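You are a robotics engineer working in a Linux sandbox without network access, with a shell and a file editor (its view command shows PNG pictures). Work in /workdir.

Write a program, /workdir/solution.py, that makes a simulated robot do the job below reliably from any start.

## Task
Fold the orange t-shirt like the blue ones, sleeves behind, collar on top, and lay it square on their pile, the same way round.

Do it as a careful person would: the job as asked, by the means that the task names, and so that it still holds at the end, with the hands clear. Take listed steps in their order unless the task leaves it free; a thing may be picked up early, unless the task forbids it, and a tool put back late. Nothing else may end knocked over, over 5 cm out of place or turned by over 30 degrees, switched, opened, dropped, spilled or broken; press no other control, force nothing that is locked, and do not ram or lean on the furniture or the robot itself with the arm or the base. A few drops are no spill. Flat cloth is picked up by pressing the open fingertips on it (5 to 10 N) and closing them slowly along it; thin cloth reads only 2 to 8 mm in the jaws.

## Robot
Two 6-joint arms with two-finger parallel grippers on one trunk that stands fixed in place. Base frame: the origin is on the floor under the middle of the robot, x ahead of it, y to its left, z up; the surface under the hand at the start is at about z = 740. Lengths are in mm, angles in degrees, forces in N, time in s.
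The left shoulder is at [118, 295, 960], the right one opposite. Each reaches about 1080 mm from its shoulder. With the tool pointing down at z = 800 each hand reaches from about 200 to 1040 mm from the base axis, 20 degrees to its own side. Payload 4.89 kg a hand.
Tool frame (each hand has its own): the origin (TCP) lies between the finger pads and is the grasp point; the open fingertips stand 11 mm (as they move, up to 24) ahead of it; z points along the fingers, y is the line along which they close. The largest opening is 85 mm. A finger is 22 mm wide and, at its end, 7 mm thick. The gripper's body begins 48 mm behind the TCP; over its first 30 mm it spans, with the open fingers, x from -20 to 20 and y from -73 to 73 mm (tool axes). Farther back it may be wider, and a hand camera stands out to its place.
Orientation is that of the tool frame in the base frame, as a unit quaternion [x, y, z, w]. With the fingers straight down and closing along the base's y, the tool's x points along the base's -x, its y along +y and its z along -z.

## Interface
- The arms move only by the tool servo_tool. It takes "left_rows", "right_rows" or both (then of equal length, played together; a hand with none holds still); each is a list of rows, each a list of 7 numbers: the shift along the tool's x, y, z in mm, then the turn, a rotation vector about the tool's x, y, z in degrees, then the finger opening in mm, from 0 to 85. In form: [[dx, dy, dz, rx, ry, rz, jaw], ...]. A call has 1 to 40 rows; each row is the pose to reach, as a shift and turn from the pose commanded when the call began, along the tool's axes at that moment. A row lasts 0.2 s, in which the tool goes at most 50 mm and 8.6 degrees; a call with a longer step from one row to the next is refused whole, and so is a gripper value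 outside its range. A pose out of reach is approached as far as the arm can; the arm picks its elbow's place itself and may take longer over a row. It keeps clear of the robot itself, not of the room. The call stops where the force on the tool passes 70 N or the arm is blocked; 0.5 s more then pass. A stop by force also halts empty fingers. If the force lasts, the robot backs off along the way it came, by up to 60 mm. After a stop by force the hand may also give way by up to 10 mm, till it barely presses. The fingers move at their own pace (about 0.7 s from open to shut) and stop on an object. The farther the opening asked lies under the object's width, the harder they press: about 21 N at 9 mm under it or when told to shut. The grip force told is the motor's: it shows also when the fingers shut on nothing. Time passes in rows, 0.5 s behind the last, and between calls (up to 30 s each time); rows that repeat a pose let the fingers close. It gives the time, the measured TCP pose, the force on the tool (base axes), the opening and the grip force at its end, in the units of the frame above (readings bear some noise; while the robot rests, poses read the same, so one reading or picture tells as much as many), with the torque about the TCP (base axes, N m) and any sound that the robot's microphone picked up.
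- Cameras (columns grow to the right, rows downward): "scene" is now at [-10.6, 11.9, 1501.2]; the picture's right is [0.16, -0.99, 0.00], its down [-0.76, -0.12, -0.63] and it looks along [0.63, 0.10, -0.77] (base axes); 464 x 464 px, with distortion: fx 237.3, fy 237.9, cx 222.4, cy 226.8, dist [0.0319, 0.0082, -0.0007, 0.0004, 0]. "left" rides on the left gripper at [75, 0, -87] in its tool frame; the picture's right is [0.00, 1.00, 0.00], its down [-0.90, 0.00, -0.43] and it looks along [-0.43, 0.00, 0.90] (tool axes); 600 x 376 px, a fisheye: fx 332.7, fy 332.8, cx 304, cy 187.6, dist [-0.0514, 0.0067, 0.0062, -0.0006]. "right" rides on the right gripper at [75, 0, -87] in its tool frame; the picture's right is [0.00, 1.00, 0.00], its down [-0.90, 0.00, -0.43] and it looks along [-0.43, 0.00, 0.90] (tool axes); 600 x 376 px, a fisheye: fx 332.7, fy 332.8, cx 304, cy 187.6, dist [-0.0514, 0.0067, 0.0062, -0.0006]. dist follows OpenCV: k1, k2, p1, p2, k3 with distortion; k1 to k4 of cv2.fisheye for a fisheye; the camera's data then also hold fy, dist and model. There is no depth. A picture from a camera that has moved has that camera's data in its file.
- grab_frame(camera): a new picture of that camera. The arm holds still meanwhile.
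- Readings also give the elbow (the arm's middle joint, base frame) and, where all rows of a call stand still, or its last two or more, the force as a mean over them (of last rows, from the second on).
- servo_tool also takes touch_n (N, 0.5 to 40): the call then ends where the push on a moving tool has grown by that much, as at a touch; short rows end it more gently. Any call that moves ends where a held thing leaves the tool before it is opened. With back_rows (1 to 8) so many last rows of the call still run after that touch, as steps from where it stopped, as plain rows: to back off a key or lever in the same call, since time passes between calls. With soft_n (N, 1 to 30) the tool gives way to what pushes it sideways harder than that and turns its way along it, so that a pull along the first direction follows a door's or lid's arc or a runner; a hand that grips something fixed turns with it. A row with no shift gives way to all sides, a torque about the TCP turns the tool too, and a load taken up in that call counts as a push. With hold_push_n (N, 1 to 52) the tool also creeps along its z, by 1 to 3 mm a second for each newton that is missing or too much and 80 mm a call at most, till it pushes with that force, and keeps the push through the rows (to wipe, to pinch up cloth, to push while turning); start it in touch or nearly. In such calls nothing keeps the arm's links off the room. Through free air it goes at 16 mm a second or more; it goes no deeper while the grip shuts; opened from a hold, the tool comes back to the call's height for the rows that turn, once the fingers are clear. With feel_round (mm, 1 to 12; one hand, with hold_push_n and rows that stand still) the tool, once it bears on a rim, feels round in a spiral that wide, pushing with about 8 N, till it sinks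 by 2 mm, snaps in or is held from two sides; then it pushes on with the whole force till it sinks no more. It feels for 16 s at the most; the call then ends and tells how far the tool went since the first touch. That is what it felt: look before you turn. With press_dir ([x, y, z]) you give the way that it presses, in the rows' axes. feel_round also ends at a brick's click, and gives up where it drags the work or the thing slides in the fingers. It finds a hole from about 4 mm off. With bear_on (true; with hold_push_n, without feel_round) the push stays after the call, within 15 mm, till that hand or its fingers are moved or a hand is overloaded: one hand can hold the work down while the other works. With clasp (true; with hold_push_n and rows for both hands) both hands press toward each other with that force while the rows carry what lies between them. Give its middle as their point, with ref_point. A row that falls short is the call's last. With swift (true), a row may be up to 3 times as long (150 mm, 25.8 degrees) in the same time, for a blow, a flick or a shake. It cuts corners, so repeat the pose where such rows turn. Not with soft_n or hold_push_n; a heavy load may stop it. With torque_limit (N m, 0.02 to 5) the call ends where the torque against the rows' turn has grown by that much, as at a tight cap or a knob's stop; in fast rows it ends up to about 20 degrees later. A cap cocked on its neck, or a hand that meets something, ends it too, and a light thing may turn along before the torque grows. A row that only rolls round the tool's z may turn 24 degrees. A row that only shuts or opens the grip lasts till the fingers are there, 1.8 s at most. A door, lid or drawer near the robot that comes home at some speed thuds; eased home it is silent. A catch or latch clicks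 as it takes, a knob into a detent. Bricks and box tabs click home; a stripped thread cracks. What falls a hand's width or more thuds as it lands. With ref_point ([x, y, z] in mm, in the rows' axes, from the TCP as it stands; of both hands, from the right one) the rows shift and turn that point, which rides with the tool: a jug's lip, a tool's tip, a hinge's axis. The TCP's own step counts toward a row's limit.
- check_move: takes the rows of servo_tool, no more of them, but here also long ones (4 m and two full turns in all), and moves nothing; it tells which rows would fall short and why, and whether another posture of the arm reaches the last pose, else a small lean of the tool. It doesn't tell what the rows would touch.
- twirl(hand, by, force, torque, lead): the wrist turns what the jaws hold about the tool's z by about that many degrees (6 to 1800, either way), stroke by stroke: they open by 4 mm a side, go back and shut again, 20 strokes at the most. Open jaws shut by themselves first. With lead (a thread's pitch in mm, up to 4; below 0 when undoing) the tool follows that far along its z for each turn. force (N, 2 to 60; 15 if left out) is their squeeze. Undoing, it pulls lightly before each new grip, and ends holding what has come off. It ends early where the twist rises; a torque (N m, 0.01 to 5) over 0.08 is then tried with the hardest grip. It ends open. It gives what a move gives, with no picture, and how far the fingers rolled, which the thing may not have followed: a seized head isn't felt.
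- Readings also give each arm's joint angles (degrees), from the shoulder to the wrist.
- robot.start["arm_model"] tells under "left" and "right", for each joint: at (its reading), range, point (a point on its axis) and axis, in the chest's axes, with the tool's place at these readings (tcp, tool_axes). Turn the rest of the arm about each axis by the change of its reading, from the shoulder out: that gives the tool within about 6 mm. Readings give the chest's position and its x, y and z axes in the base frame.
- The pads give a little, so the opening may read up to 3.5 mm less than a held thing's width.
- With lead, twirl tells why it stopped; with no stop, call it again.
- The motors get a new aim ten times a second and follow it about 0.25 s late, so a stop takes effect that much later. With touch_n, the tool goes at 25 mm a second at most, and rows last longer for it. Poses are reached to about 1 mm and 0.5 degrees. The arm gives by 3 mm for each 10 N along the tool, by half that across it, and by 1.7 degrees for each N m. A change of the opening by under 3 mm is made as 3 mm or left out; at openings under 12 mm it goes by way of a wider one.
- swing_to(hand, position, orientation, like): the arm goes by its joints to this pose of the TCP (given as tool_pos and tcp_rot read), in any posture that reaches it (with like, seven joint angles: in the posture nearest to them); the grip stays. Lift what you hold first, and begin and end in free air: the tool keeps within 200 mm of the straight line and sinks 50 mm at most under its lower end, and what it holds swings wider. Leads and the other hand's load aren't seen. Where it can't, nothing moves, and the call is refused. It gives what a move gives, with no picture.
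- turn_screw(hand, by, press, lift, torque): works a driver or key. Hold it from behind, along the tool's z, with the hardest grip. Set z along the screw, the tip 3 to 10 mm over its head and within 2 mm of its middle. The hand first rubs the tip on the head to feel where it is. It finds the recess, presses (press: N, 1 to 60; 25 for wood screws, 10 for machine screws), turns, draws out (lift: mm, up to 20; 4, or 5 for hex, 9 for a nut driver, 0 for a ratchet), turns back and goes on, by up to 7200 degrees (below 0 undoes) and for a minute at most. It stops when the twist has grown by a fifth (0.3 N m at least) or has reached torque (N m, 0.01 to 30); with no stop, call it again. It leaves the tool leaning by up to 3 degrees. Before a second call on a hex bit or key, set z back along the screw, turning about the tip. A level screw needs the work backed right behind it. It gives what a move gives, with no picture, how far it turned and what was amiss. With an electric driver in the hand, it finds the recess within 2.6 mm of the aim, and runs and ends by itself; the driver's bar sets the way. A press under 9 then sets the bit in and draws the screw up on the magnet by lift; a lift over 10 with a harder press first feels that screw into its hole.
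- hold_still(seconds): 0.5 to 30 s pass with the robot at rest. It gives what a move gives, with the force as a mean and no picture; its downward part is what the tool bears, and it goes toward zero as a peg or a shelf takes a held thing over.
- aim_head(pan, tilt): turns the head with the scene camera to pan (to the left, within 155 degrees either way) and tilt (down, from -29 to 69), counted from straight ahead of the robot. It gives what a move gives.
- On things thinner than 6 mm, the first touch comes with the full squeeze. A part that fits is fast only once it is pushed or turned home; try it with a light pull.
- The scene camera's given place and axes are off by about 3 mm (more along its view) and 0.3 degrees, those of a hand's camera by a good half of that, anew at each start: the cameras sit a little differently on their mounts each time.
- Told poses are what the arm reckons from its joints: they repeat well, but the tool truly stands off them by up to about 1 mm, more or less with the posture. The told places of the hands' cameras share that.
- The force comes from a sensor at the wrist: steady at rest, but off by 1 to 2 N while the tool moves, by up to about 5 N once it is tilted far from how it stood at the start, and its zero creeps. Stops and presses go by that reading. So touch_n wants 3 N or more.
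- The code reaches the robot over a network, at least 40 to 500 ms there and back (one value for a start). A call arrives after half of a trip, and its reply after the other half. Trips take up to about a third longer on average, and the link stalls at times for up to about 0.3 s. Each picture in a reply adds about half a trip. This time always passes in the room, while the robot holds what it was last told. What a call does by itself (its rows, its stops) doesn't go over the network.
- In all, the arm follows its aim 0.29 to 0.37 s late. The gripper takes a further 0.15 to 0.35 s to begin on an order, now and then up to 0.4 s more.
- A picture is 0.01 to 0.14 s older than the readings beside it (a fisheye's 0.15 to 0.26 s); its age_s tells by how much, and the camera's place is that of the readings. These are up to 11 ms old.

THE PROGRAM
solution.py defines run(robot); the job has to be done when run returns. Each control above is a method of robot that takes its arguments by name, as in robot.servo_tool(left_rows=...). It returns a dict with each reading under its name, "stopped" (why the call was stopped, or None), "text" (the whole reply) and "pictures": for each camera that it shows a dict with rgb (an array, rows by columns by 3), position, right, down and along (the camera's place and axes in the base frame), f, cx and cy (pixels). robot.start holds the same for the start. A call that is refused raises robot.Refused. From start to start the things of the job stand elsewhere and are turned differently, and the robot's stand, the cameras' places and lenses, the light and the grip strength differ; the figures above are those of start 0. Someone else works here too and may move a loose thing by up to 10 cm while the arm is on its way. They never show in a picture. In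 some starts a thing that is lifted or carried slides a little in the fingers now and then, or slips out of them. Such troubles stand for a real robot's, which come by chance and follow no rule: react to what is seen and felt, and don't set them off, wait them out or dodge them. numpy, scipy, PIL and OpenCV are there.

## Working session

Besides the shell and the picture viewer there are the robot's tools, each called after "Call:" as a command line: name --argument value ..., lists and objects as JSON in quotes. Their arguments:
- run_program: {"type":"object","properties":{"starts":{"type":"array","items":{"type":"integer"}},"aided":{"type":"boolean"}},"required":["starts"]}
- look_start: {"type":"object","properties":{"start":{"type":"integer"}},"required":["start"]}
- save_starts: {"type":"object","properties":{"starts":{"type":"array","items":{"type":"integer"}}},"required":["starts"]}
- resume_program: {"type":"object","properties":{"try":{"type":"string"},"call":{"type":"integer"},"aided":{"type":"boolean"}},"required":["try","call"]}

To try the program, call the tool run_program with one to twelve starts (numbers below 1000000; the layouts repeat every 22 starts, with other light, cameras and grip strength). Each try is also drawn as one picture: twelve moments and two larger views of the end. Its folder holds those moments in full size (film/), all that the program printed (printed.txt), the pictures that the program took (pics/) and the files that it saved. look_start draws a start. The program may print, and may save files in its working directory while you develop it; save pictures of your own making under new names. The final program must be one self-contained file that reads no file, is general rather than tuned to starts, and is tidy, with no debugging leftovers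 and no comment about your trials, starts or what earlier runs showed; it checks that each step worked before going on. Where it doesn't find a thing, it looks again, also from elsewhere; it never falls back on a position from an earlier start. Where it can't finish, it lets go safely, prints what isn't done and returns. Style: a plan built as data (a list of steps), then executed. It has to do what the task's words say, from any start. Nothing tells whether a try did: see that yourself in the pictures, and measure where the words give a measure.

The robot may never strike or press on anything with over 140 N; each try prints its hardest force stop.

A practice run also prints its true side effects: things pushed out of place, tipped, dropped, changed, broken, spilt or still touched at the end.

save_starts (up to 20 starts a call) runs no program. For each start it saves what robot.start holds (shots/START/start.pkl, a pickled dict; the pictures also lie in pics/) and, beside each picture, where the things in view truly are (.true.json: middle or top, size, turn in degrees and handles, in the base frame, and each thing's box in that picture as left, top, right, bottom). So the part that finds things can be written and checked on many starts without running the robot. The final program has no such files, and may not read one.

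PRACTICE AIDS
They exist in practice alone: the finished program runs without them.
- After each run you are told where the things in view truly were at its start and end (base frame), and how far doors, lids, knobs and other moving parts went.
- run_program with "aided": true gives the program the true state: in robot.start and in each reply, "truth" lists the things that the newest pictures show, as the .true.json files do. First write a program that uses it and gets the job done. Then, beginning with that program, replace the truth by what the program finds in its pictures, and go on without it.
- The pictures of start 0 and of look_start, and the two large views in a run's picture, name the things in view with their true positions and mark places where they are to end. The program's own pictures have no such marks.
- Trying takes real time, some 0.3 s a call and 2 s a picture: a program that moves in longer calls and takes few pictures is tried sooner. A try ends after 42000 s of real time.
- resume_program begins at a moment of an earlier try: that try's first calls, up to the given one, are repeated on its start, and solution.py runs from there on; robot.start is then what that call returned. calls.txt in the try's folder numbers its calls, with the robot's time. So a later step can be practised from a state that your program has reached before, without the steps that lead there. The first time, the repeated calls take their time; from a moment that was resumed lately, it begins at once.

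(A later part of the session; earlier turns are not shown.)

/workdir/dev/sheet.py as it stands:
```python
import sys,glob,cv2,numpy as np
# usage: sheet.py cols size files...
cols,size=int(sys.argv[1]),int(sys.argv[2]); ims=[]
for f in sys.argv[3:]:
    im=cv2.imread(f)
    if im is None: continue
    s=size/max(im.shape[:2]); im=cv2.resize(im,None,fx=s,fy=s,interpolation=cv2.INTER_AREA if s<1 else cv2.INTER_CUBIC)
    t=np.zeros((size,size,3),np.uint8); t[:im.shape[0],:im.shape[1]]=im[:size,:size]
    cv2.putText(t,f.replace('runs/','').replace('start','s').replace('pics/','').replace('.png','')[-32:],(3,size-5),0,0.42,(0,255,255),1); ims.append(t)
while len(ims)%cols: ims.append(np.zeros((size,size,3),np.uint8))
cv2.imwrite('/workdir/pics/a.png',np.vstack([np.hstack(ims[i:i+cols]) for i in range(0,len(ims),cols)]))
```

```bash
cd /workdir && cat dev/f_jobs.py dev/dbg.py; cat dev/v9.txt
```

```text
# ---------------------------------------------------------------- pinches and tracks
# A job is a pinch and the track of poses along which the pinched cloth is then taken.

LAY_DRAGS = (50.0, 12.0)
STICKING_OUT = 15.0
FINGER_ROOM = 18.0


def edge_pinch(point, inward, bite, jaw, plays=(20,), z=TABLE_Z):
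    """A pinch across an edge, with the inner finger `bite` mm in from it."""
    return Pinch(point + (bite - jaw / 2) * inward, inward, jaw, plays, z)


def corner_pinch(point, inward, bite=11.0, jaw=32.0):
    return Pinch(point + bite * inward, left_of(inward), jaw, (35,))


def corners_of(sight, radius, bonus=0.0):
    """The corners of the cloth as (place, way inward), the sharpest first."""
    fullness = value_at(cv2.filter2D(sight.mask.astype(np.float32), -1, disc(radius) / disc(radius).sum()), sight.border) - bonus
    places, found = MAP_PLACES[sight.mask], []
    for point in sight.border[np.argsort(fullness)]:
        if len(found) < 6 and all(np.linalg.norm(point - other) > 50 for other, _ in found):
            found.append((point, unit(places[np.linalg.norm(places - point, axis=1) < 45].mean(0) - point)))
    return found


def lay_track(end, way, depth, drag, turn, floor, leans=(0.0, 0.0), clear=50.0):
    """Lays down cloth that hangs `depth` deep: it touches with its lower end and is drawn out along `way`."""
    def at(hanging, behind, jaw=0.0):
        return pose(end - (min(hanging, depth) + behind) * way, floor + hanging, turn, -way * np.interp(depth - hanging, (0, depth), leans), jaw)

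    return [at(depth + clear, drag), at(depth, drag), at(depth / 2, 0.5 * drag), at(30, 0.15 * drag), at(0, 0, 34.0)]


def fold_track(pinch, on_line, way, land, arch, lean, turn=0.0):
    """Takes an edge over a fold line, in an arch that is too low to lift the rest."""
    to_line = (on_line - pinch.place) @ way
    flap = max(to_line - pinch.jaw / 2, 20.0)
    shift = (to_line + np.sqrt(max(flap**2 - land**2, 0)) + 3) * way
    track = [pose(pinch.place + shift * (1 - np.cos(np.pi * s)) / 2, TABLE_Z + land * s**0.5 + max(arch * flap, 22) * np.sin(np.pi * s), turn, -lean * s * way)
             for s in np.linspace(0, 1, 9)[1:]]
    return track[:-1] + [changed(track[-1], jaw=21)]


def shoulder_jobs(shirt, border, bed, face_up, spot, drag):
    """Takes the shirt by its shoulders, so far from its middle, and lays it face down in the frame `bed`."""
    pinches, tracks, flip = [], [], -1 if face_up else 1
    turn = wrap(heading(bed.ahead) - heading(flip * shirt.ahead))
    for side in (1, -1):
        hold = top_edge(side * spot)
        pinch = edge_pinch(nearest(border, shirt.place(hold)), unit(-shirt.ahead - 0.45 * side * shirt.left), 24.0, 34.0)
        end = bed.place((hold + (-18, 4 * side)) * (1, flip))
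        pinches.append(pinch)
        tracks.append([pose(pinch.place, TABLE_Z + 60)]
                      + lay_track(end, bed.ahead, hold[0] - HEM[0] - 5, drag, turn - side * (24 - flip * (24 - V["skew"])), TABLE_Z + 10, clear=drag))
        if "ret" in V: tracks[-1][-2][:3] = *(end + V["ret"] * bed.ahead), TABLE_Z + 60
    return list(zip(pinches, bridged(tracks, 0)))


def side_jobs(shirt, border, side, half_width, bed=None):
    """Folds in what lies beyond one side's fold line, by the hem and the sleeve; first it may pull the shirt into another bed."""
    outward, local = side * shirt.left, shirt.local(border) * (1, side)
    lower = local[:, 0] < 0.6 * HEM[0]
    corner = shirt.local(outermost(border[lower], outward - shirt.ahead))
    points = crossing(shirt, border, 0, corner[0] + 13, side), outermost(border[~lower], outward + 0.1 * shirt.ahead)
    goal, jobs = bed or shirt, []
    turn = wrap(heading(goal.ahead) - heading(shirt.ahead))
    for point, bite in zip(points, (18.0, 24.0)):
        beyond = side * shirt.local(point)[1] - half_width
        if beyond > STICKING_OUT or bed:
            pinch = edge_pinch(point, -outward, np.clip(beyond, 14, bite), 30.0, (20, 50, 80))
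            pulled = pinch._replace(place=goal.place(shirt.local(pinch.place)))
            pull = [pose(pinch.place, TABLE_Z + 14), pose(pulled.place - 10 * side * goal.left, TABLE_Z + 14, turn)] if bed else []
            jobs.append((pinch, pull + fold_track(pulled, goal.place((0, side * (half_width - inset(shirt.local(point)[0])))), -side * goal.left, 14.0, 0.8, V["flean"], turn)))
    return jobs


def half_jobs(shirt, border, half_width):
    """Folds the hem up to the collar, or to where the pattern has it if it hangs over the table's edge."""
    top, hem = (np.mean([shirt.local(crossing(shirt, border, 1, side * COLLAR[1], end))[0] for side in (1, -1)]) for end in (1, -1))
    middle = shirt.place(((hem + (top if top > -22 else 0)) / 2, 0))
    pinches = [edge_pinch(crossing(shirt, border, 1, side * (half_width - inset(HEM[0]) - V["hin"]), -1), shirt.ahead, 24.0, 36.0, (20, 50)) for side in (1, -1)]
    return [(pinch, fold_track(pinch, middle, shirt.ahead, 24.0, V["arch"], 25.0)) for pinch in pinches]


def pile_tracks(packet, pile, pile_top, spots, turn):
    """Lays the packet, which hangs by these spots of its fold, on the pile from the collar's end."""
    return [lay_track(pile.place((16 - packet.size[0] / 2, spot + np.sign(spot) * V["taut"])), -pile.ahead, packet.size[0] - 28, V["drag"], turn, pile_top + 17, V["lean"], 30.0)
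            for spot in spots]


def pile_jobs(packet, border, z, face_up, pile, pile_top):
    """Takes the packet by its fold and lays it face up on the pile."""
    flip, depth, spots = 1 if face_up else -1, packet.size[0] - 20, (V["span"], -V["span"])
    turn = wrap(heading(pile.ahead) - heading(flip * packet.ahead))
    pinches = [edge_pinch(crossing(packet, border, 1, flip * spot, -1), packet.ahead, V["bite"], V["bite"] + 14, (10,), z) for spot in spots]
    tracks = [[pose(pinch.place + share * depth * packet.ahead, height) for share, height in ((0.05, z + 50), (0.45, z + 0.9 * depth), (0.7, pile_top + depth + 30))] + track
              for pinch, track in zip(pinches, pile_tracks(packet, pile, pile_top, spots, turn))]
    return list(zip(pinches, bridged(tracks, 2)))


def slide_jobs(packet, border, pile, pile_top):
    """Draws the packet square onto the pile by the middle of the edge that goes first."""
    off = packet.local(pile.origin)
    axis = np.argmax(abs(off))
    sign, turn = np.sign(off[axis]), wrap(heading(pile.ahead) - heading(packet.ahead))
    here, there = (frame.origin + sign * frame.size[axis] / 2 * frame.axes[axis] for frame in (packet, pile))
    pinch = edge_pinch(crossing(packet, border, 1 - axis, 0, sign), -sign * packet.axes[axis], V["sbite"], V["sjaw"], (10,), pile_top)
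    end, lean = pinch.place + there - here + V["short"] * pinch.line, V["slean"] * pinch.line
    return [(pinch, [pose(pinch.place, pile_top + 12), pose(end - V["over"] * pinch.line, pile_top + 16, turn, lean), pose(end, pile_top + 14, turn, lean, 34)])]


import time as _time, pickle as _pickle
_T0 = _time.time(); _N = [0]; _CALLS = [0]; TRUTH = {}
class Spy:
    """Development wrapper: logs calls and keeps the pictures."""
    def __init__(s, robot):
        s._r = robot; s.start = dict(robot.start); s.Refused = robot.Refused
        s.start.setdefault("arm_model", {"left": {"point": [[60, 420, 0]]}, "right": {"point": [[60, -420, 0]]}})
        s._truth(robot.start, False)
    def _truth(s, r, show=True):
        for t in (r.get("truth") or [])[::-1]:
            TRUTH["shirt" if "orange" in t["name"] else "pile"] = t
            if show and "orange" in t["name"]:
                print("     truth", np.array(t.get("own_corners", [])).astype(int).tolist(), t.get("neck"), t.get("lies_open"), t.get("top_z"), file=open("log.txt", "a"))
    def __getattr__(s, name):
        f = getattr(s._r, name)
        def g(**kw):
            r = f(**kw); _CALLS[0] += 1
            if name == "grab_frame":
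                _pickle.dump((r["pictures"][kw["camera"]], r.get("truth")), open(f"f{_CALLS[0]:03d}.pkl", "wb"))
                print(f"#{_CALLS[0]} pic {kw['camera']}", file=open("log.txt", "a")); s._truth(r)
            elif "left_tool_pos" in r and name != "hold_still":
                n = max([len(v) for k, v in kw.items() if k.endswith("_rows") and k != "back_rows"] + [0])
                print(f"#{_CALLS[0]} {_time.time()-_T0:.0f}s t={r['t']:.1f} n={n}", *[f"{h[0]}{np.round(r[h+'_tool_pos']).astype(int).tolist()} F{r[h+'_wrist_force']} w{r[h+'_width']}".replace(", ", ",") for h in HANDS if h + "_rows" in kw], (r["stopped"] or "")[:110], *[x[:140] for x in r["text"].split("\n") if "reach" in x or "sound" in x], file=open("log.txt", "a"))
            return r
        return g
def note(*a):
    print("  ", *a, file=open("log.txt", "a"))
def snap(view, name, pts=(), lines=(), mask=None):
    im = np.clip(view.rgb, 0, 255).astype(np.uint8).copy()
    m = view.orange if mask is None else mask
    for l in lines: cv2.polylines(im, [np.round(to_cell(np.array(l))).astype(np.int32)], False, (0, 200, 0), 1)
    for p in pts: cv2.circle(im, tuple(int(round(c)) for c in to_cell(p)), 3, (0, 0, 255), -1)
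    if m.any():
        ys, xs = np.nonzero(m); c = ((xs.min() + xs.max()) / 2, (ys.min() + ys.max()) / 2)
        im = cv2.getRectSubPix(im, (420, 420), (round(c[0]) + 0.5, round(c[1]) + 0.5))
    cv2.putText(im, f"{_CALLS[0]} {name}", (4, 14), 0, 0.5, (0, 0, 160), 1)
    _N[0] += 1
    cv2.imwrite(f"s{_N[0]:03d}_{name}.png", im[:, :, ::-1])

def why_not(W, jobs):
    for h, (pinch, track) in jobs.items():
        c, p = W.plan_pinches({h: (pinch, track)})
        starts = [(0.0, W.at[h])] if pinch is None else list(W.ways_to_pinch(h, pinch))
        rooms = [W.room_for(h, W.leaning(h, np.vstack([q, path])))[0] for _, q in starts for _, path in W.ways_along(h, q, track, None)]
        note(h, "best room", max(rooms, key=min).round(), "track", np.array(track)[:, :4].round().tolist(), "at", W.at[h].round())
_plan = Mover.plan_pinches
def _planned(W, jobs):
    r = _plan(W, jobs)
    if r[1] is None and WHY and not BUSY: BUSY.append(1); why_not(W, jobs); BUSY.pop()
    return r
Mover.plan_pinches = _planned
import os as _os
WHY = bool(_os.environ.get("WHY"))
_go = Mover.go
def _gone(W, paths, *a, **k):
    if W.margin(paths) < 0:
        rows = W.rows_through(paths, 40.0); n = len(next(iter(rows.values())))
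        l, r = (W.room_for(h, np.vstack([W.at[h], rows.get(h, [W.at[h]] * n)])) for h in HANDS)
        note("NOROOM", l[0].round(), r[0].round(), least_gaps(l[1:], r[1:]).round())
    return _go(W, paths, *a, **k)
Mover.go = _gone
np.set_printoptions(linewidth=300, suppress=True)
_choose = Mover.choose
def _chosen(W, options):
    r = _choose(W, options)
    if r[1] is None and len(options) == 2 and WHY:
        K = {}
        for h in HANDS:
            P = W.leaning(h, np.array([p for _, p in options[h]])); room, c, rad = W.room_for(h, P.reshape(-1, 7))
            ok = room.reshape(len(P), -1).min(1) > 2; K[h] = (P[ok], c.reshape(len(P), -1, len(rad), 3)[ok], rad)
            note(h, ok.sum(), "of", len(P), sorted({tuple(p[1, 3:6].round().astype(int).tolist()) for p in P[ok]})[:30])
        g = [(least_gaps((a, K["left"][2]), (b, K["right"][2])), p, q) for p, a in zip(*K["left"][:2]) for q, b in zip(*K["right"][:2])]
        if g: g = max(g, key=lambda x: x[0].min()); note("gaps", g[0].round(), g[1][1].round(), g[2][1].round())
    return r
Mover.choose = _chosen
BUSY = []
DEFAULT = dict(edge=-5, at=172, skew=18, inset=(24, 4), flean=40, hin=13, arch=0.7, span=62, bite=36, taut=1, drag=8, lean=(10, 35), pace=[30, 40, 40, 20], sbite=36, sjaw=50, short=5, over=0, slean=30)
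_travel = Mover.travel
def _travelled(W, goals):
    try: return _travel(W, goals)
    except Setback:
        P = {h: [g] for h, g in goals.items()}; rows = W.rows_through(P, 60.0); n = len(next(iter(rows.values())))
        l, r = (W.room_for(h, np.vstack([W.at[h], rows.get(h, [W.at[h]] * n)])) for h in HANDS)
        note("NOWAY", [W.at[h].round() for h in HANDS], {h: g.round() for h, g in goals.items()}, l[0].round(), r[0].round(), least_gaps(l[1:], r[1:]).round()); raise
Mover.travel = _travelled
{24:{}, 10:{}, 14:{}, 27:dict(ret=0), 30:dict(at=165), 6:dict(ret=10), 23:dict(off=(0,110),over=10,short=0,slean=0,at=165), 34:dict(hang=100), 37:dict(off=(-130,0),ret=0),
 22:dict(seq=1,off=(0,60),sbite=28,sjaw=36,short=0), 19:dict(inset=(28,2),span=58,hin=12,at=160), 25:dict(ret=0,inset=(20,2),span=56,lean=(30,45))}
```

```bash
cd /workdir && cat dev/g_plan.py
```

```text
# ---------------------------------------------------------------- opening the shirt out

def survey(work):
    view, shirt, pile = work.search()
    work.table = find_table(view, shirt | pile)
    work.whereabouts, work.pile_top = MAP_PLACES[shirt].mean(0), TABLE_Z + 40
    work.measure_pile(MAP_PLACES[pile].mean(0))
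    note("table", work.table.origin.round(), work.table.size.round(), "pile", work.pile.origin.round(), round(heading(work.pile.ahead), 1), work.pile.size.round(), work.pile_top)


def misses(border, places):
    return cKDTree(border).query(places)[0]


def free_shoulders(work):
    """The shirt's frame if its collar and both shoulders lie open on the table, else None."""
    sight = work.sight or work.look()
    misfit, shirt = (0.0, fit_pattern(sight.border, pattern(), work.shirt.ahead, work.on_table)) if work.shirt else find_shoulder(sight.border)
    stray = np.sum(sight.mask & ~grown(filled(shirt.place(WHOLE_SHIRT)), 40)) / sight.mask.sum()
    marks = shirt.place([SEAM, COLLAR, COLLAR * MIRROR, SEAM * MIRROR])
    note("shoulder", round(misfit, 1), round(stray, 3), misses(sight.border, marks).round())
    fits = misfit < 5.6 and stray < 0.08 and misses(sight.border, marks).max() < (18 if work.shirt else 45)
    return shirt if fits and work.pile.depth(marks).max() < -40 else None


def strain(work, pairs, orders=(HANDS, HANDS[::-1])):
    """A rough measure of how hard it is for the hands to be at these pairs of places."""
    def one(hand, places):
        away = np.linalg.norm(places - work.arm[hand].base[:2], axis=1)
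        return (np.maximum(away - 780, 0) / 140) ** 3 + (np.maximum(400 - away, 0) / 90) ** 3 + np.maximum(away - 1070, 0)

    return min(np.sum(one(a, pairs[:, 0]) + one(b, pairs[:, 1])) for a, b in orders)


def overhang(work, places):
    """How far places stand out over the table's near edge."""
    return -work.table.local(places)[..., 0].min() - work.table.size[0] / 2


def free_places(work, shape, borne, cost):
    """Frames, all unlike, in which a shape fits beside the pile with the points `borne` on the table; the cheapest first."""
    rim, found, beds = resample(np.vstack([shape, shape[:1]]), 25.0), [], []
    room = work.table.between(-work.table.size / 2 - (200, 0), work.table.size / 2)
    for from_edge, from_pile, angle in product(range(100, 520, 15), range(200, 620, 12), range(0, 360, 10)):
        ahead = direction(heading(work.table.ahead) + angle)
        bed = Frame(work.open_place(from_edge, from_pile) - rim[:, 0].mean() * ahead, ahead)
        if min(work.table.depth(bed.place(borne)).min(), room.depth(bed.place(shape)).min()) > 12 and work.pile.depth(bed.place(rim)).max() < -8:
            found.append(bed)
    for bed in sorted(found, key=cost):
        if len(beds) < 16 and all(np.linalg.norm(bed.origin - b.origin) > 50 or bed.ahead @ b.ahead < 0.97 for b in beds):
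            beds.append(bed)
    return beds


def fetch(work):
    """Takes the shirt by its middle off the pile, or from wherever it lies awkwardly, to the free part of the table."""
    places, depth = MAP_PLACES[work.sight.mask], CELL * ndimage.distance_transform_edt(work.sight.mask)[work.sight.mask]
    place = places[np.argmax(np.minimum(depth, abs(work.pile.depth(places))))]
    z, goal = work.surface_under(place), work.open_place(230, 300, 520)
    track = [pose(place, z + 150), pose((place + goal) / 2, z + 500), pose(goal, z + 500), pose(goal + 100 * work.table.left, TABLE_Z + 110, jaw=60)]
    paths = paths_of(work.plan([(Pinch(place, work.table.left, 44.0, (30, 60, 90), z), track)]), "the shirt")
    work.pinch(paths, heaped=True)
    work.bring(part(paths, 2, -3), [30, 60, 60, 60])
    work.let_go(paths)
    work.whereabouts, work.tried = goal, []


def draw_out(work, corners):
    """Lifts the shirt by a corner and draws it over the table, so that the opposite corner trails behind; gives the pinch."""
    track = [pose(work.open_place(170, s, 480), TABLE_Z + z) for s, z in ((130, 400), (60, 630), (100, 560), (380, 300), (700, 80))]
    for corner in corners:
        pinch = corner_pinch(*corner, 15.0, 40.0)
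        paths = work.plan_pinches({"left": (pinch, [pose(pinch.place, TABLE_Z + 70)] + track)})[1]
        if paths:
            work.pinch(paths)
            work.bring(part(paths, 2, 5), [35, 70, 70])
            work.whereabouts = work.open_place(170, 300, 480)
            work.bring(part(paths, 5))
            return pinch._replace(place=work.at["left"][:2], line=direction(heading(pinch.line) + work.at["left"][3] - paths["left"][1][3]))
    return None


def trailing_corners(work):
    sight = work.look()
    away = np.linalg.norm(sight.border - work.at["left"][:2], axis=1)
    return corners_of(sight, 24, away / 1500 - np.maximum(away.max() - 60 - away, 0) / 100)[:3]


def spread(work, pinches):
    """Stretches the shirt between two corners and lays it down; tells whether they were within reach."""
    gap, middle = min(np.linalg.norm(pinches[0].place - pinches[1].place), 440), (pinches[0].place + pinches[1].place) / 2
    lines = {h: heading(pinch.line) for h, pinch in zip(HANDS, pinches)}
    hang, lay = [(-360, 390, 0)], [(-360, 345, 0), (-45, 40, 0), (0, 12, 40)]
    ends = np.array([[(0, 250), (0, -250)], [(-360, 250), (-360, -250)]])

    def handiness(bed):
        return strain(work, bed.place(ends), [HANDS]) + 2 * (1 - bed.ahead @ work.table.ahead)

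    def tracks(bed, gap, stations):
        return {h: [pose(bed.place((at, side * gap / 2)), TABLE_Z + z, wrap(heading(side * bed.ahead) - 25 * side - lines[h]), jaw=jaw)
                    for at, z, jaw in stations] for h, side in zip(HANDS, (1, -1))}

    shape = np.array([(20, 270), (-360, 230), (-360, -230), (20, -270)])
    for bed in free_places(work, shape, shape, handiness)[:5]:
        lifted = bridged([[pose(pinch.place + 8 * unit(middle - pinch.place), TABLE_Z + 80)] + track
                          for pinch, track in zip(pinches, tracks(bed, gap, hang).values())], 0)
        paths = work.plan_pinches({h: (None if h in work.holding else pinch, track + tracks(bed, 500, lay)[h])
                                   for h, pinch, track in zip(HANDS, pinches, lifted)})[1]
        if paths:
            break
    else:
        return False
    note("spread", bed.origin.round(), round(heading(bed.ahead)))
    work.pinch(paths)
    work.bring(part(paths, 2, 6), [35, 70, 70, 70])
    for _ in range(10):
        lines = {h: lines[h] + work.at[h][3] - paths[h][1][3] for h in HANDS}
        pull = (work.force("right") - work.force("left"))[:2] @ bed.left / 2
        if pull > 1.5 or gap > 510:
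            break
        gap += 35 if pull < 0.7 else 20
        paths = work.plan_onward(tracks(bed, gap, hang))
        work.bring(part(paths, 2))
    note("gap", round(gap), round(pull, 1))
    paths = work.plan_onward(tracks(bed, min(gap - np.clip(4 * pull, 0, 30), 510), lay))
    work.bring(part(paths, 2, -3), [45, 55, 30])
    work.tried = [work.at[h][:2] for h in HANDS]
    work.let_go(paths)
    work.whereabouts = bed.place((-150, 0))
    return True


def open_out(work):
    """Spreads the shirt between two far corners; held by a sleeve and the hem, it lays its collar open."""
    if not work.spoilt and free_shoulders(work):
        return
    sight, work.shirt, work.turned_over, work.spoilt = work.sight or work.look(), None, False, False
    corners = [c for c in corners_of(sight, 40) if work.pile.depth(c[0]) < -40 and work.table.depth(c[0]) > 10]

    def fresh(corner):
        return all(np.linalg.norm(corner[0] - place) > 100 for place in work.tried)

    def span(pair):
        return np.linalg.norm(pair[0][0] - pair[1][0])

    for pair in sorted(combinations(sorted(corners, key=lambda c: -c[0] @ work.table.left), 2), key=span, reverse=True):
        if span(pair) > 430 and any(map(fresh, pair)) and spread(work, [corner_pinch(*c, 13.0) for c in pair]):
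            return
    held = draw_out(work, filter(fresh, corners))
    if held is None:
        fetch(work)
    elif not any(spread(work, (held, corner_pinch(*c))) for c in trailing_corners(work)):
        raise Setback("the trailing corner is out of reach")


def check_open(work):
    snap((work.sight or work.look()).views[0], "open", [], [work.sight.border], work.sight.mask)
    if not free_shoulders(work):
        raise Setback("the collar does not lie open yet")


# ---------------------------------------------------------------- laying it flat and folding it

def near_side(work, bed):
    return 1 if bed.left @ work.table.ahead < 0 else -1


def pulled_near(work, bed):
    """The bed with its near fold line along the table's near edge, or None if it does not lie that way."""
    side = near_side(work, bed)
    if side * bed.ahead @ work.table.left < 0.9:
        return None
    from_pile = (bed.place((HEM[0] / 2, 0)) - work.open_place(0, 0)) @ work.table.left
    middle = work.open_place(work.pile.size[1] / 2 + V["edge"], max(from_pile, 30 - HEM[0] / 2))
    return Frame(middle - HEM[0] / 2 * side * work.table.left, side * work.table.left)


def beds_for(work, arriving):
    """Frames in which to lay the shirt flat, the handiest first; `arriving` is the way it would point without a turn."""
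    hem, hold = HEM[0], top_edge(V["at"])
    laying, halving = ([(p, p * MIRROR) for p in np.array(points)] for points in ([hold, (hem - LAY_DRAGS[0], hold[1])], [(0, 80), (hem, 80)]))
    borne, rim = np.array([HEM, (-135, 225)]), resample(WHOLE_SHIRT, 25.0)
    orders = [order for order, sign in ((HANDS, 1), (HANDS[::-1], -1)) if sign * arriving[0] > -0.4]

    def handiness(bed):
        near = np.array([[SLEEVE_TIP, HEM]]) * (1, near_side(work, bed))
        later = min(more + strain(work, b.place(near * MIRROR)) + strain(work, b.place(halving)) for more, b in ((0, bed), (4, pulled_near(work, bed))) if b)
        if "hang" in V: later += abs(overhang(work, bed.place(WHOLE_SHIRT)) - V["hang"]) + 300 * (1 + bed.ahead @ work.table.ahead)
        return (0.5 * strain(work, bed.place(laying), orders) + strain(work, bed.place(near)) + later
                + 0.1 * max(overhang(work, bed.place(WHOLE_SHIRT)) + 12, 0) + 0.1 * max(work.pile.depth(bed.place(rim)).max() + 30, 0)
                + 4 * max(bed.ahead @ work.pile.ahead - 0.5, 0))

    return free_places(work, np.vstack([WHOLE_SHIRT[:9], (hem - 15, 0), WHOLE_SHIRT[9:]]), np.vstack([borne, borne * MIRROR]), handiness)


def plan_carry(work, packet, border, face_up):
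    """The way to the pile, or as near to it as both hands reach: (cost, paths, the offset from the pile)."""
    for offset in [V.get("off", (0, 0))] + [(0, 60), (0, 110), (0, 160), (-70, 0), (-130, 0)]:
        cost, paths = work.plan(pile_jobs(packet, border, work.surface_under(packet.origin), face_up, work.pile.shifted(offset), work.pile_top))
        if paths:
            break
    return cost + 50 * any(offset), paths, offset


def plan_side(work, jobs):
    """A side's fold as (cost, paths): with both hands at once, or else beginning with the sleeve alone."""
    cost, paths = work.plan(jobs) if not (V.get("seq") and len(jobs) == 2 and work.shirt and np.mean([work.shirt.local(j[0].place)[1] for j in jobs]) * work.near_side < 0) else (np.inf, None)
    if paths or len(jobs) == 1:
        return cost, paths
    hem, sleeve = (work.plan([job]) for job in jobs)
    return 150 + hem[0] + sleeve[0], sleeve[1]


def folding_cost(work, bed):
    """What the folds and the way to the pile would cost from that bed, and the nearer bed if it pays to pull the shirt there."""
    w, side, best = work.pile.size[1] / 2, near_side(work, bed), (np.inf, None)
    for pulled in dict.fromkeys((None, pulled_near(work, bed))):
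        then, total = pulled or bed, 25.0 if pulled else 0.0
        packet = then.between((HEM[0] / 2, -w), (0, w))
        for plan in (partial(plan_side, work, side_jobs(then, work.on_table(then.place(pattern()), FINGER_ROOM), -side, w)),
                     partial(work.plan, half_jobs(then, then.place(pattern(w, w)), w)),
                     partial(plan_side, work, side_jobs(bed, work.on_table(bed.place(pattern()), FINGER_ROOM), side, w, pulled)),
                     partial(plan_carry, work, packet, packet.rim(), False)):
            if total < best[0]:
                total += plan()[0]
        best = min(best, (total, pulled), key=lambda b: b[0])
    return best


def face_up(sight, shirt):
    chest = shirt.between((-250, -90), (-120, 90)).depth(MAP_PLACES) > 0
    return max(np.sum(ink(view, sight.mask) & chest) for view in sight.views) * CELL**2 > 600


def lay_flat(work):
    shirt = free_shoulders(work)
    if not shirt:
        raise Spoilt("the shoulders do not lie open")
    best, turned = (np.inf, None, None), face_up(work.sight, shirt)
    spot = V["at"] - 15 * (work.lays % 3)
    for rank, bed in enumerate(beds_for(work, -shirt.ahead if turned else shirt.ahead)[:1 if "hang" in V else 99]):
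        if best[0] < 55 + 12 * rank:
            break
        for drag in LAY_DRAGS:
            cost, paths = work.plan(shoulder_jobs(shirt, work.sight.border, bed, turned, spot, drag))
            if paths:
                break
        cost += LAY_DRAGS[0] - drag + 0.8 * max(overhang(work, bed.place(WHOLE_SHIRT)) + 12, 0)
        if cost < best[0]:
            best = min(best, (cost + folding_cost(work, bed)[0], paths, bed), key=lambda b: b[0])
        note("bed", bed.origin.round(), round(heading(bed.ahead)), round(cost, 1), round(best[0], 1), turned)
    paths, bed = paths_of(best, "lay the shirt flat"), best[2]
    work.pinch(paths)
    work.bring(part(paths, 2, 6), [30, 60, 60, 60])
    work.bring(part(paths, 6, -3), [45, 55, 55, 30])
    work.let_go(paths)
    work.shirt, work.whereabouts, work.near_side, work.tried = bed, bed.place((HEM[0] / 2, 0)), near_side(work, bed), []
    work.lays += 1


def locate(work, folds):
    """Fits the shape that the shirt should have with so many sides folded in to the shirt as it lies; gives its border."""
    w = work.pile.size[1] / 2
    shape = pattern(*[w if folds > 0 else np.inf, w if folds > 1 else np.inf][::work.near_side])
    border = (work.sight or work.look()).border
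    work.shirt = fit_pattern(border, shape, work.shirt.ahead, work.on_table)
    if np.percentile(misses(border, work.on_table(work.shirt.place(resample(shape, 8.0)))), 60) > 16:
        raise Spoilt("the shirt has lost its shape")
    return border


def check_flat(work):
    border = locate(work, 0)
    top, body = ([p * m for p in np.array(points) for m in (1, MIRROR)] for points in (
        [COLLAR, top_edge(110)], [(-300, HEM[1]), (-430, HEM[1]), (HEM[0], 120), (HEM[0], 40)]))
    note("flat", misses(border, work.shirt.place(top)).round(), misses(border, work.shirt.place(body)).round())
    snap(work.sight.views[0], "flat", [], [work.shirt.place(pattern())], work.sight.mask)
    if face_up(work.sight, work.shirt):
        raise Setback("the shirt lies face up")
    if misses(border, work.on_table(work.shirt.place(top + body))).max() > 20:
        raise Setback("the shirt does not lie flat")


def fold(work, plan, purpose):
    note("cost", round(plan[0], 1), plan[1] and [(h[0], p[1, 3:6].round().tolist(), p[-4, 3:6].round().tolist()) for h, p in plan[1].items()])
    paths = paths_of(plan, purpose)
    work.pinch(paths)
    work.bring(part(paths, 2, -3), 40.0)
    work.let_go(paths)


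def left_to_fold(work, count, bed=None):
    border = work.on_table((work.sight or work.look()).border, FINGER_ROOM)
    return side_jobs(work.shirt, border, work.near_side * (1, -1)[count - 1], work.pile.size[1] / 2, bed)


def fold_side(work, count):
    if not work.sight:
        locate(work, count - (len(left_to_fold(work, count)) == 2))
    bed = folding_cost(work, work.shirt)[1] if count == 1 and len(left_to_fold(work, count)) == 2 else None
    jobs = left_to_fold(work, count, bed)
    if jobs:
        fold(work, plan_side(work, jobs), "fold the side in")
    work.shirt = bed or work.shirt
    work.whereabouts = work.shirt.place((HEM[0] / 2, 0))


def check_side(work, count):
    border = locate(work, count)
    note("side", [[round(work.shirt.local(crossing(work.shirt, border, 0, -at, side))[1]) for at in range(60, 470, 65)] for side in (1, -1)])
    snap(work.sight.views[0], "side", [], [work.shirt.place(pattern(*[work.pile.size[1] / 2] * 2))], work.sight.mask)
    if left_to_fold(work, count):
        raise Setback("something still sticks out at the side")


def fold_in_half(work):
    border = locate(work, 2)
    fold(work, work.plan(half_jobs(work.shirt, border, work.pile.size[1] / 2)), "fold the shirt in half")
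    work.whereabouts = work.shirt.place((HEM[0] / 4, 0))


def find_packet(work):
    """The rectangle of the folded shirt, with what hangs over the table's edge."""
    packet = box_of((work.sight or work.look(work.surface_under(work.whereabouts) + 9)).border, work.shirt.ahead)
    if overhang(work, packet.corners()[:2].mean(0)) > 0:
        return packet.between(-packet.size / 2, (-HEM[0] / 2 - packet.size[0] / 2, packet.size[1] / 2))
    return packet


def check_packet(work):
    packet = find_packet(work)
    note("packet", packet.size.round(), round(wrap(heading(packet.ahead) - heading(work.shirt.ahead)), 1))
    snap(work.sight.views[0], "half", [], [packet.rim()], work.sight.mask)
    if abs(packet.size - work.pile.size).max() > 40:
        raise Spoilt("the folded shirt is not the size of the blue ones")


# ---------------------------------------------------------------- onto the pile

def lay_on_pile(work):
    packet, border = find_packet(work), work.sight.border
    if not work.turned_over:
        work.measure_pile(work.pile.origin)
    plan = plan_carry(work, packet, border, work.turned_over)
    note("cost", round(plan[0], 1), plan[1] and [(h[0], p[1, 3:6].round().tolist(), p[-7, 3:6].round().tolist(), p[-4, 3:6].round().tolist()) for h, p in plan[1].items()], plan[2])
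    paths, offset = paths_of(plan, "lay the shirt on the pile"), plan[2]
    work.pinch(paths)
    work.bring(part(paths, 2, -7), [25] + [60] * 5)
    for _ in range(3):
        pile = follow_pile(work.pile, [work.view(camera, work.pile_top - 10) for camera in (*paths, "scene")])
        note("follow", work.pile.local(pile.origin).round(), round(heading(pile.ahead) - heading(work.pile.ahead), 1))
        if np.linalg.norm(pile.corners() - work.pile.corners(), axis=1).max() < 22:
            break
        spots = [work.pile.shifted(offset).local(path[-4])[1] for path in paths.values()]
        turn, work.pile = wrap(heading(pile.ahead) - heading(work.pile.ahead)), pile
        paths = work.plan_onward(dict(zip(paths, pile_tracks(packet, pile.shifted(offset), work.pile_top, spots, turn))))
        work.bring(part(paths, 2, -7))
    work.bring(part(paths, -7, -3), V["pace"])
    work.shirt, work.whereabouts, work.turned_over = work.pile, work.pile.place(offset), True
    work.let_go(paths)


def packet_on_pile(work):
    """The rectangle of the shirt on the pile, which must be folded, face up and the right way round."""
    sight = work.sight or work.look(work.pile_top + 14, above=True)
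    packet = folded_frame(sight.views[0], sight.mask)
    if not hasattr(sight.views[0], "s"): sight.views[0].s = snap(sight.views[0], "end", [], [work.pile.rim()], sight.mask)
    if packet is None or packet.ahead @ work.pile.ahead < 0.8 or abs(packet.size - work.pile.size).max() > 60:
        raise Spoilt("the shirt has come unfolded")
    return packet


def fault_on_pile(work):
    packet, border = packet_on_pile(work), work.sight.border
    ends = work.pile.local(extent(work.pile, border).corners()) - work.pile.local(work.pile.corners())
    note("END size", (packet.size - work.pile.size).round(), "ends", ends[[0, 2]].round().tolist(), "turn", round(heading(packet.ahead) - heading(work.pile.ahead), 1),
         "out", round(-fit_rectangle(border).depth(border).min()), "fill", round(work.sight.mask.sum() * 4 / packet.size.prod(), 2))
    if abs(ends).max() > 20 or packet.ahead @ work.pile.ahead < 0.993:
        return "the shirt does not lie square on the pile"
    if abs(packet.size - work.pile.size).max() > 25 or fit_rectangle(border).depth(border).min() < -STICKING_OUT:
        return "the shirt has not kept its shape"
    return None


def square_up(work):
    """Slides the packet if it is well off its place, and lays it anew if something else is amiss."""
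    if not fault_on_pile(work):
        return
    packet = packet_on_pile(work)
    if np.linalg.norm(packet.origin - work.pile.origin) > 16:
        fold(work, work.plan(slide_jobs(packet, work.sight.border, work.pile, work.pile_top)), "slide the shirt")
        work.whereabouts = work.pile.origin
    else:
        V.pop("off", 0)
        lay_on_pile(work)


def check_square(work):
    fault = fault_on_pile(work)
    if fault:
        raise Setback(fault)


# ---------------------------------------------------------------- the plan

Step = namedtuple("Step", "name action check tries")

PLAN = [
    Step("find the table, the pile and the shirt", survey, Worker.look, 3),
    Step("open the shirt out", open_out, check_open, 12),
    Step("lay it flat, face down", lay_flat, check_flat, 4),
    Step("fold one side and its sleeve in", partial(fold_side, count=1), partial(check_side, count=1), 3),
    Step("fold the other side and its sleeve in", partial(fold_side, count=2), partial(check_side, count=2), 3),
    Step("fold it in half", fold_in_half, check_packet, 3),
    Step("lay it on the pile, collar on top", lay_on_pile, packet_on_pile, 3),
    Step("bring it square onto the pile", square_up, check_square, 4),
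]
AFRESH = 1
TIME_LIMIT = 330.0


def run(robot):
    global V
    V = dict(DEFAULT, **VARIANTS.get(round(robot.start["pictures"]["scene"]["f"], 1), {})); note(V); robot = Spy(robot)
    work, index, tries = Worker(robot), 0, 0
    while index < len(PLAN):
        step = PLAN[index]
        try:
            step.action(work)
            step.check(work)
            index, tries = index + 1, 0
        except (Setback, robot.Refused) as setback:
            print(f"Setback ({step.name}): {setback}."); note("SETBACK", setback)
            work.free_hands()
            tries += 1
            if index > AFRESH and (isinstance(setback, Spoilt) or tries == step.tries):
                index, tries, work.spoilt, work.sight = AFRESH, 0, True, None
            if tries == step.tries or work.reading["t"] > TIME_LIMIT - (160 if index == AFRESH else 0):
                print("Not done:", "; ".join(s.name for s in PLAN[index:]))
                return
```

```bash
cd /workdir && grep -n -B7 -A1 "fell short" runs/012_start27/log.txt | cut -c1-260; echo ======; grep -n -B4 "fell short" runs/012_start24/log.txt | cut -c1-260; echo =====;  grep -n -B4 "fell short" runs/012_start23/log.txt | cut -c1-260
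```

```text
148-     truth [[452, -316, 830], [482, -366, 807], [477, -282, 903], [482, -353, 928]] [487.0, -326.0, 817.0] 0.08 1063.0
149-#105 pic right
150-     truth [[452, -316, 830], [480, -366, 807], [476, -282, 903], [481, -353, 928]] [486.0, -326.0, 817.0] 0.08 1063.0
151-#106 pic scene
152-     truth [[453, -316, 830], [484, -365, 807], [477, -281, 903], [483, -353, 928]] [489.0, -325.0, 817.0] 0.08 1063.0
153-   follow [-1.  4.] 0.1
154-#107 2607s t=211.4 n=11 l[264,-305,834] F[2.5,-2.4,0.5] w6.0 r[300,-454,839] F[-0.3,2.7,-0.9] w4.4  right hand out of reach, approached as far as the arm can: row 9 (row 9: the arm would meet the robot's body; short by 5.0 mm and 0.0 degree
155:   SETBACK a move stopped short: a hand fell short of its pose
156-#108 2668s t=213.1 n=1 l[265,-305,834] F[1.4,-0.7,0.1] w39.6 
======
173-#120 pic right
174-     truth [[857, -351, 788], [897, -412, 785], [800, -368, 799], [799, -442, 791]] [879.0, -364.0, 777.0] 0.26 813.0
175-   unmoved 0 0
176-#121 3501s t=262.1 n=4 r[818,-503,805] F[-8.5,8.8,29.3] w54.0 
177:   SETBACK a move stopped short: a hand fell short of its pose
--
186-#129 pic right
187-     truth [[857, -351, 788], [897, -413, 786], [801, -369, 799], [799, -442, 791]] [879.0, -365.0, 777.0] 0.26 813.0
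188-   unmoved 0 0
189-#130 3598s t=274.9 n=4 r[822,-502,805] F[-8.6,9.1,32.3] w53.5 
190:   SETBACK a move stopped short: a hand fell short of its pose
=====
220-#150 pic right
221-     truth [[590, -393, 752], [579, -416, 785], [538, -418, 809], [512, -439, 800]] [617.0, -416.0, 753.0] 0.24 819.0
222-   unmoved 0 0
223-#151 3662s t=339.3 n=4 r[508,-469,805] F[0.6,19.9,42.4] w57.8 
224:   SETBACK a move stopped short: a hand fell short of its pose
```

```bash
cd /workdir && grep -v "^#\|truth" runs/012_start19/log.txt | cut -c1-200 | tail -40; python3 dev/sheet.py 3 400 runs/012_start19/s*_open.png
```

```text
   {'edge': -5, 'at': 160, 'skew': 18, 'inset': (28, 2), 'flean': 40, 'hin': 12, 'arch': 0.7, 'span': 58, 'bite': 36, 'taut': 1, 'drag': 8, 'lean': (10, 35), 'pace': [30, 40, 40, 20], 'sbite': 36, 'sj
   table [756. -51.] [ 752. 1446.] pile [ 634. -305.] 25.7 [229. 210.] 772.0
   shoulder 19.1 0.0 [172.  90.  27.  23.]
   unmoved 0 0
   spread [805.  99.] 0
   unmoved 0 0
   gap 491 2.6
   shoulder 7.7 0.0 [ 5.  8.  9. 49.]
   SETBACK the collar does not lie open yet
   shoulder 7.7 0.0 [ 5.  8.  9. 49.]
   spread [805.  99.] 0
   unmoved 0 0
   unmoved 0 0
   gap 530 0.7
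   shoulder 3.0 0.0 [2. 0. 2. 2.]
   SETBACK the collar does not lie open yet
   shoulder 3.0 0.0 [2. 0. 2. 2.]
   spread [805.  99.] 0
   unmoved 0 0
   unmoved 0 0
   gap 530 1.3
   shoulder 8.1 0.014 [ 7.  9. 15. 46.]
   SETBACK the collar does not lie open yet
   shoulder 8.1 0.014 [ 7.  9. 15. 46.]
   spread [805.  99.] 0
   unmoved 0 0
   unmoved 0 0
   gap 515 0.9
   shoulder 11.6 0.074 [59. 43.  9. 11.]
   SETBACK the collar does not lie open yet
   shoulder 11.6 0.074 [59. 43.  9. 11.]
   spread [805.  99.] 0
   unmoved 0 0
   unmoved 0 0
   gap 530 1.7
   shoulder 7.8 0.016 [ 7.  9. 15. 47.]
   SETBACK the collar does not lie open yet
```

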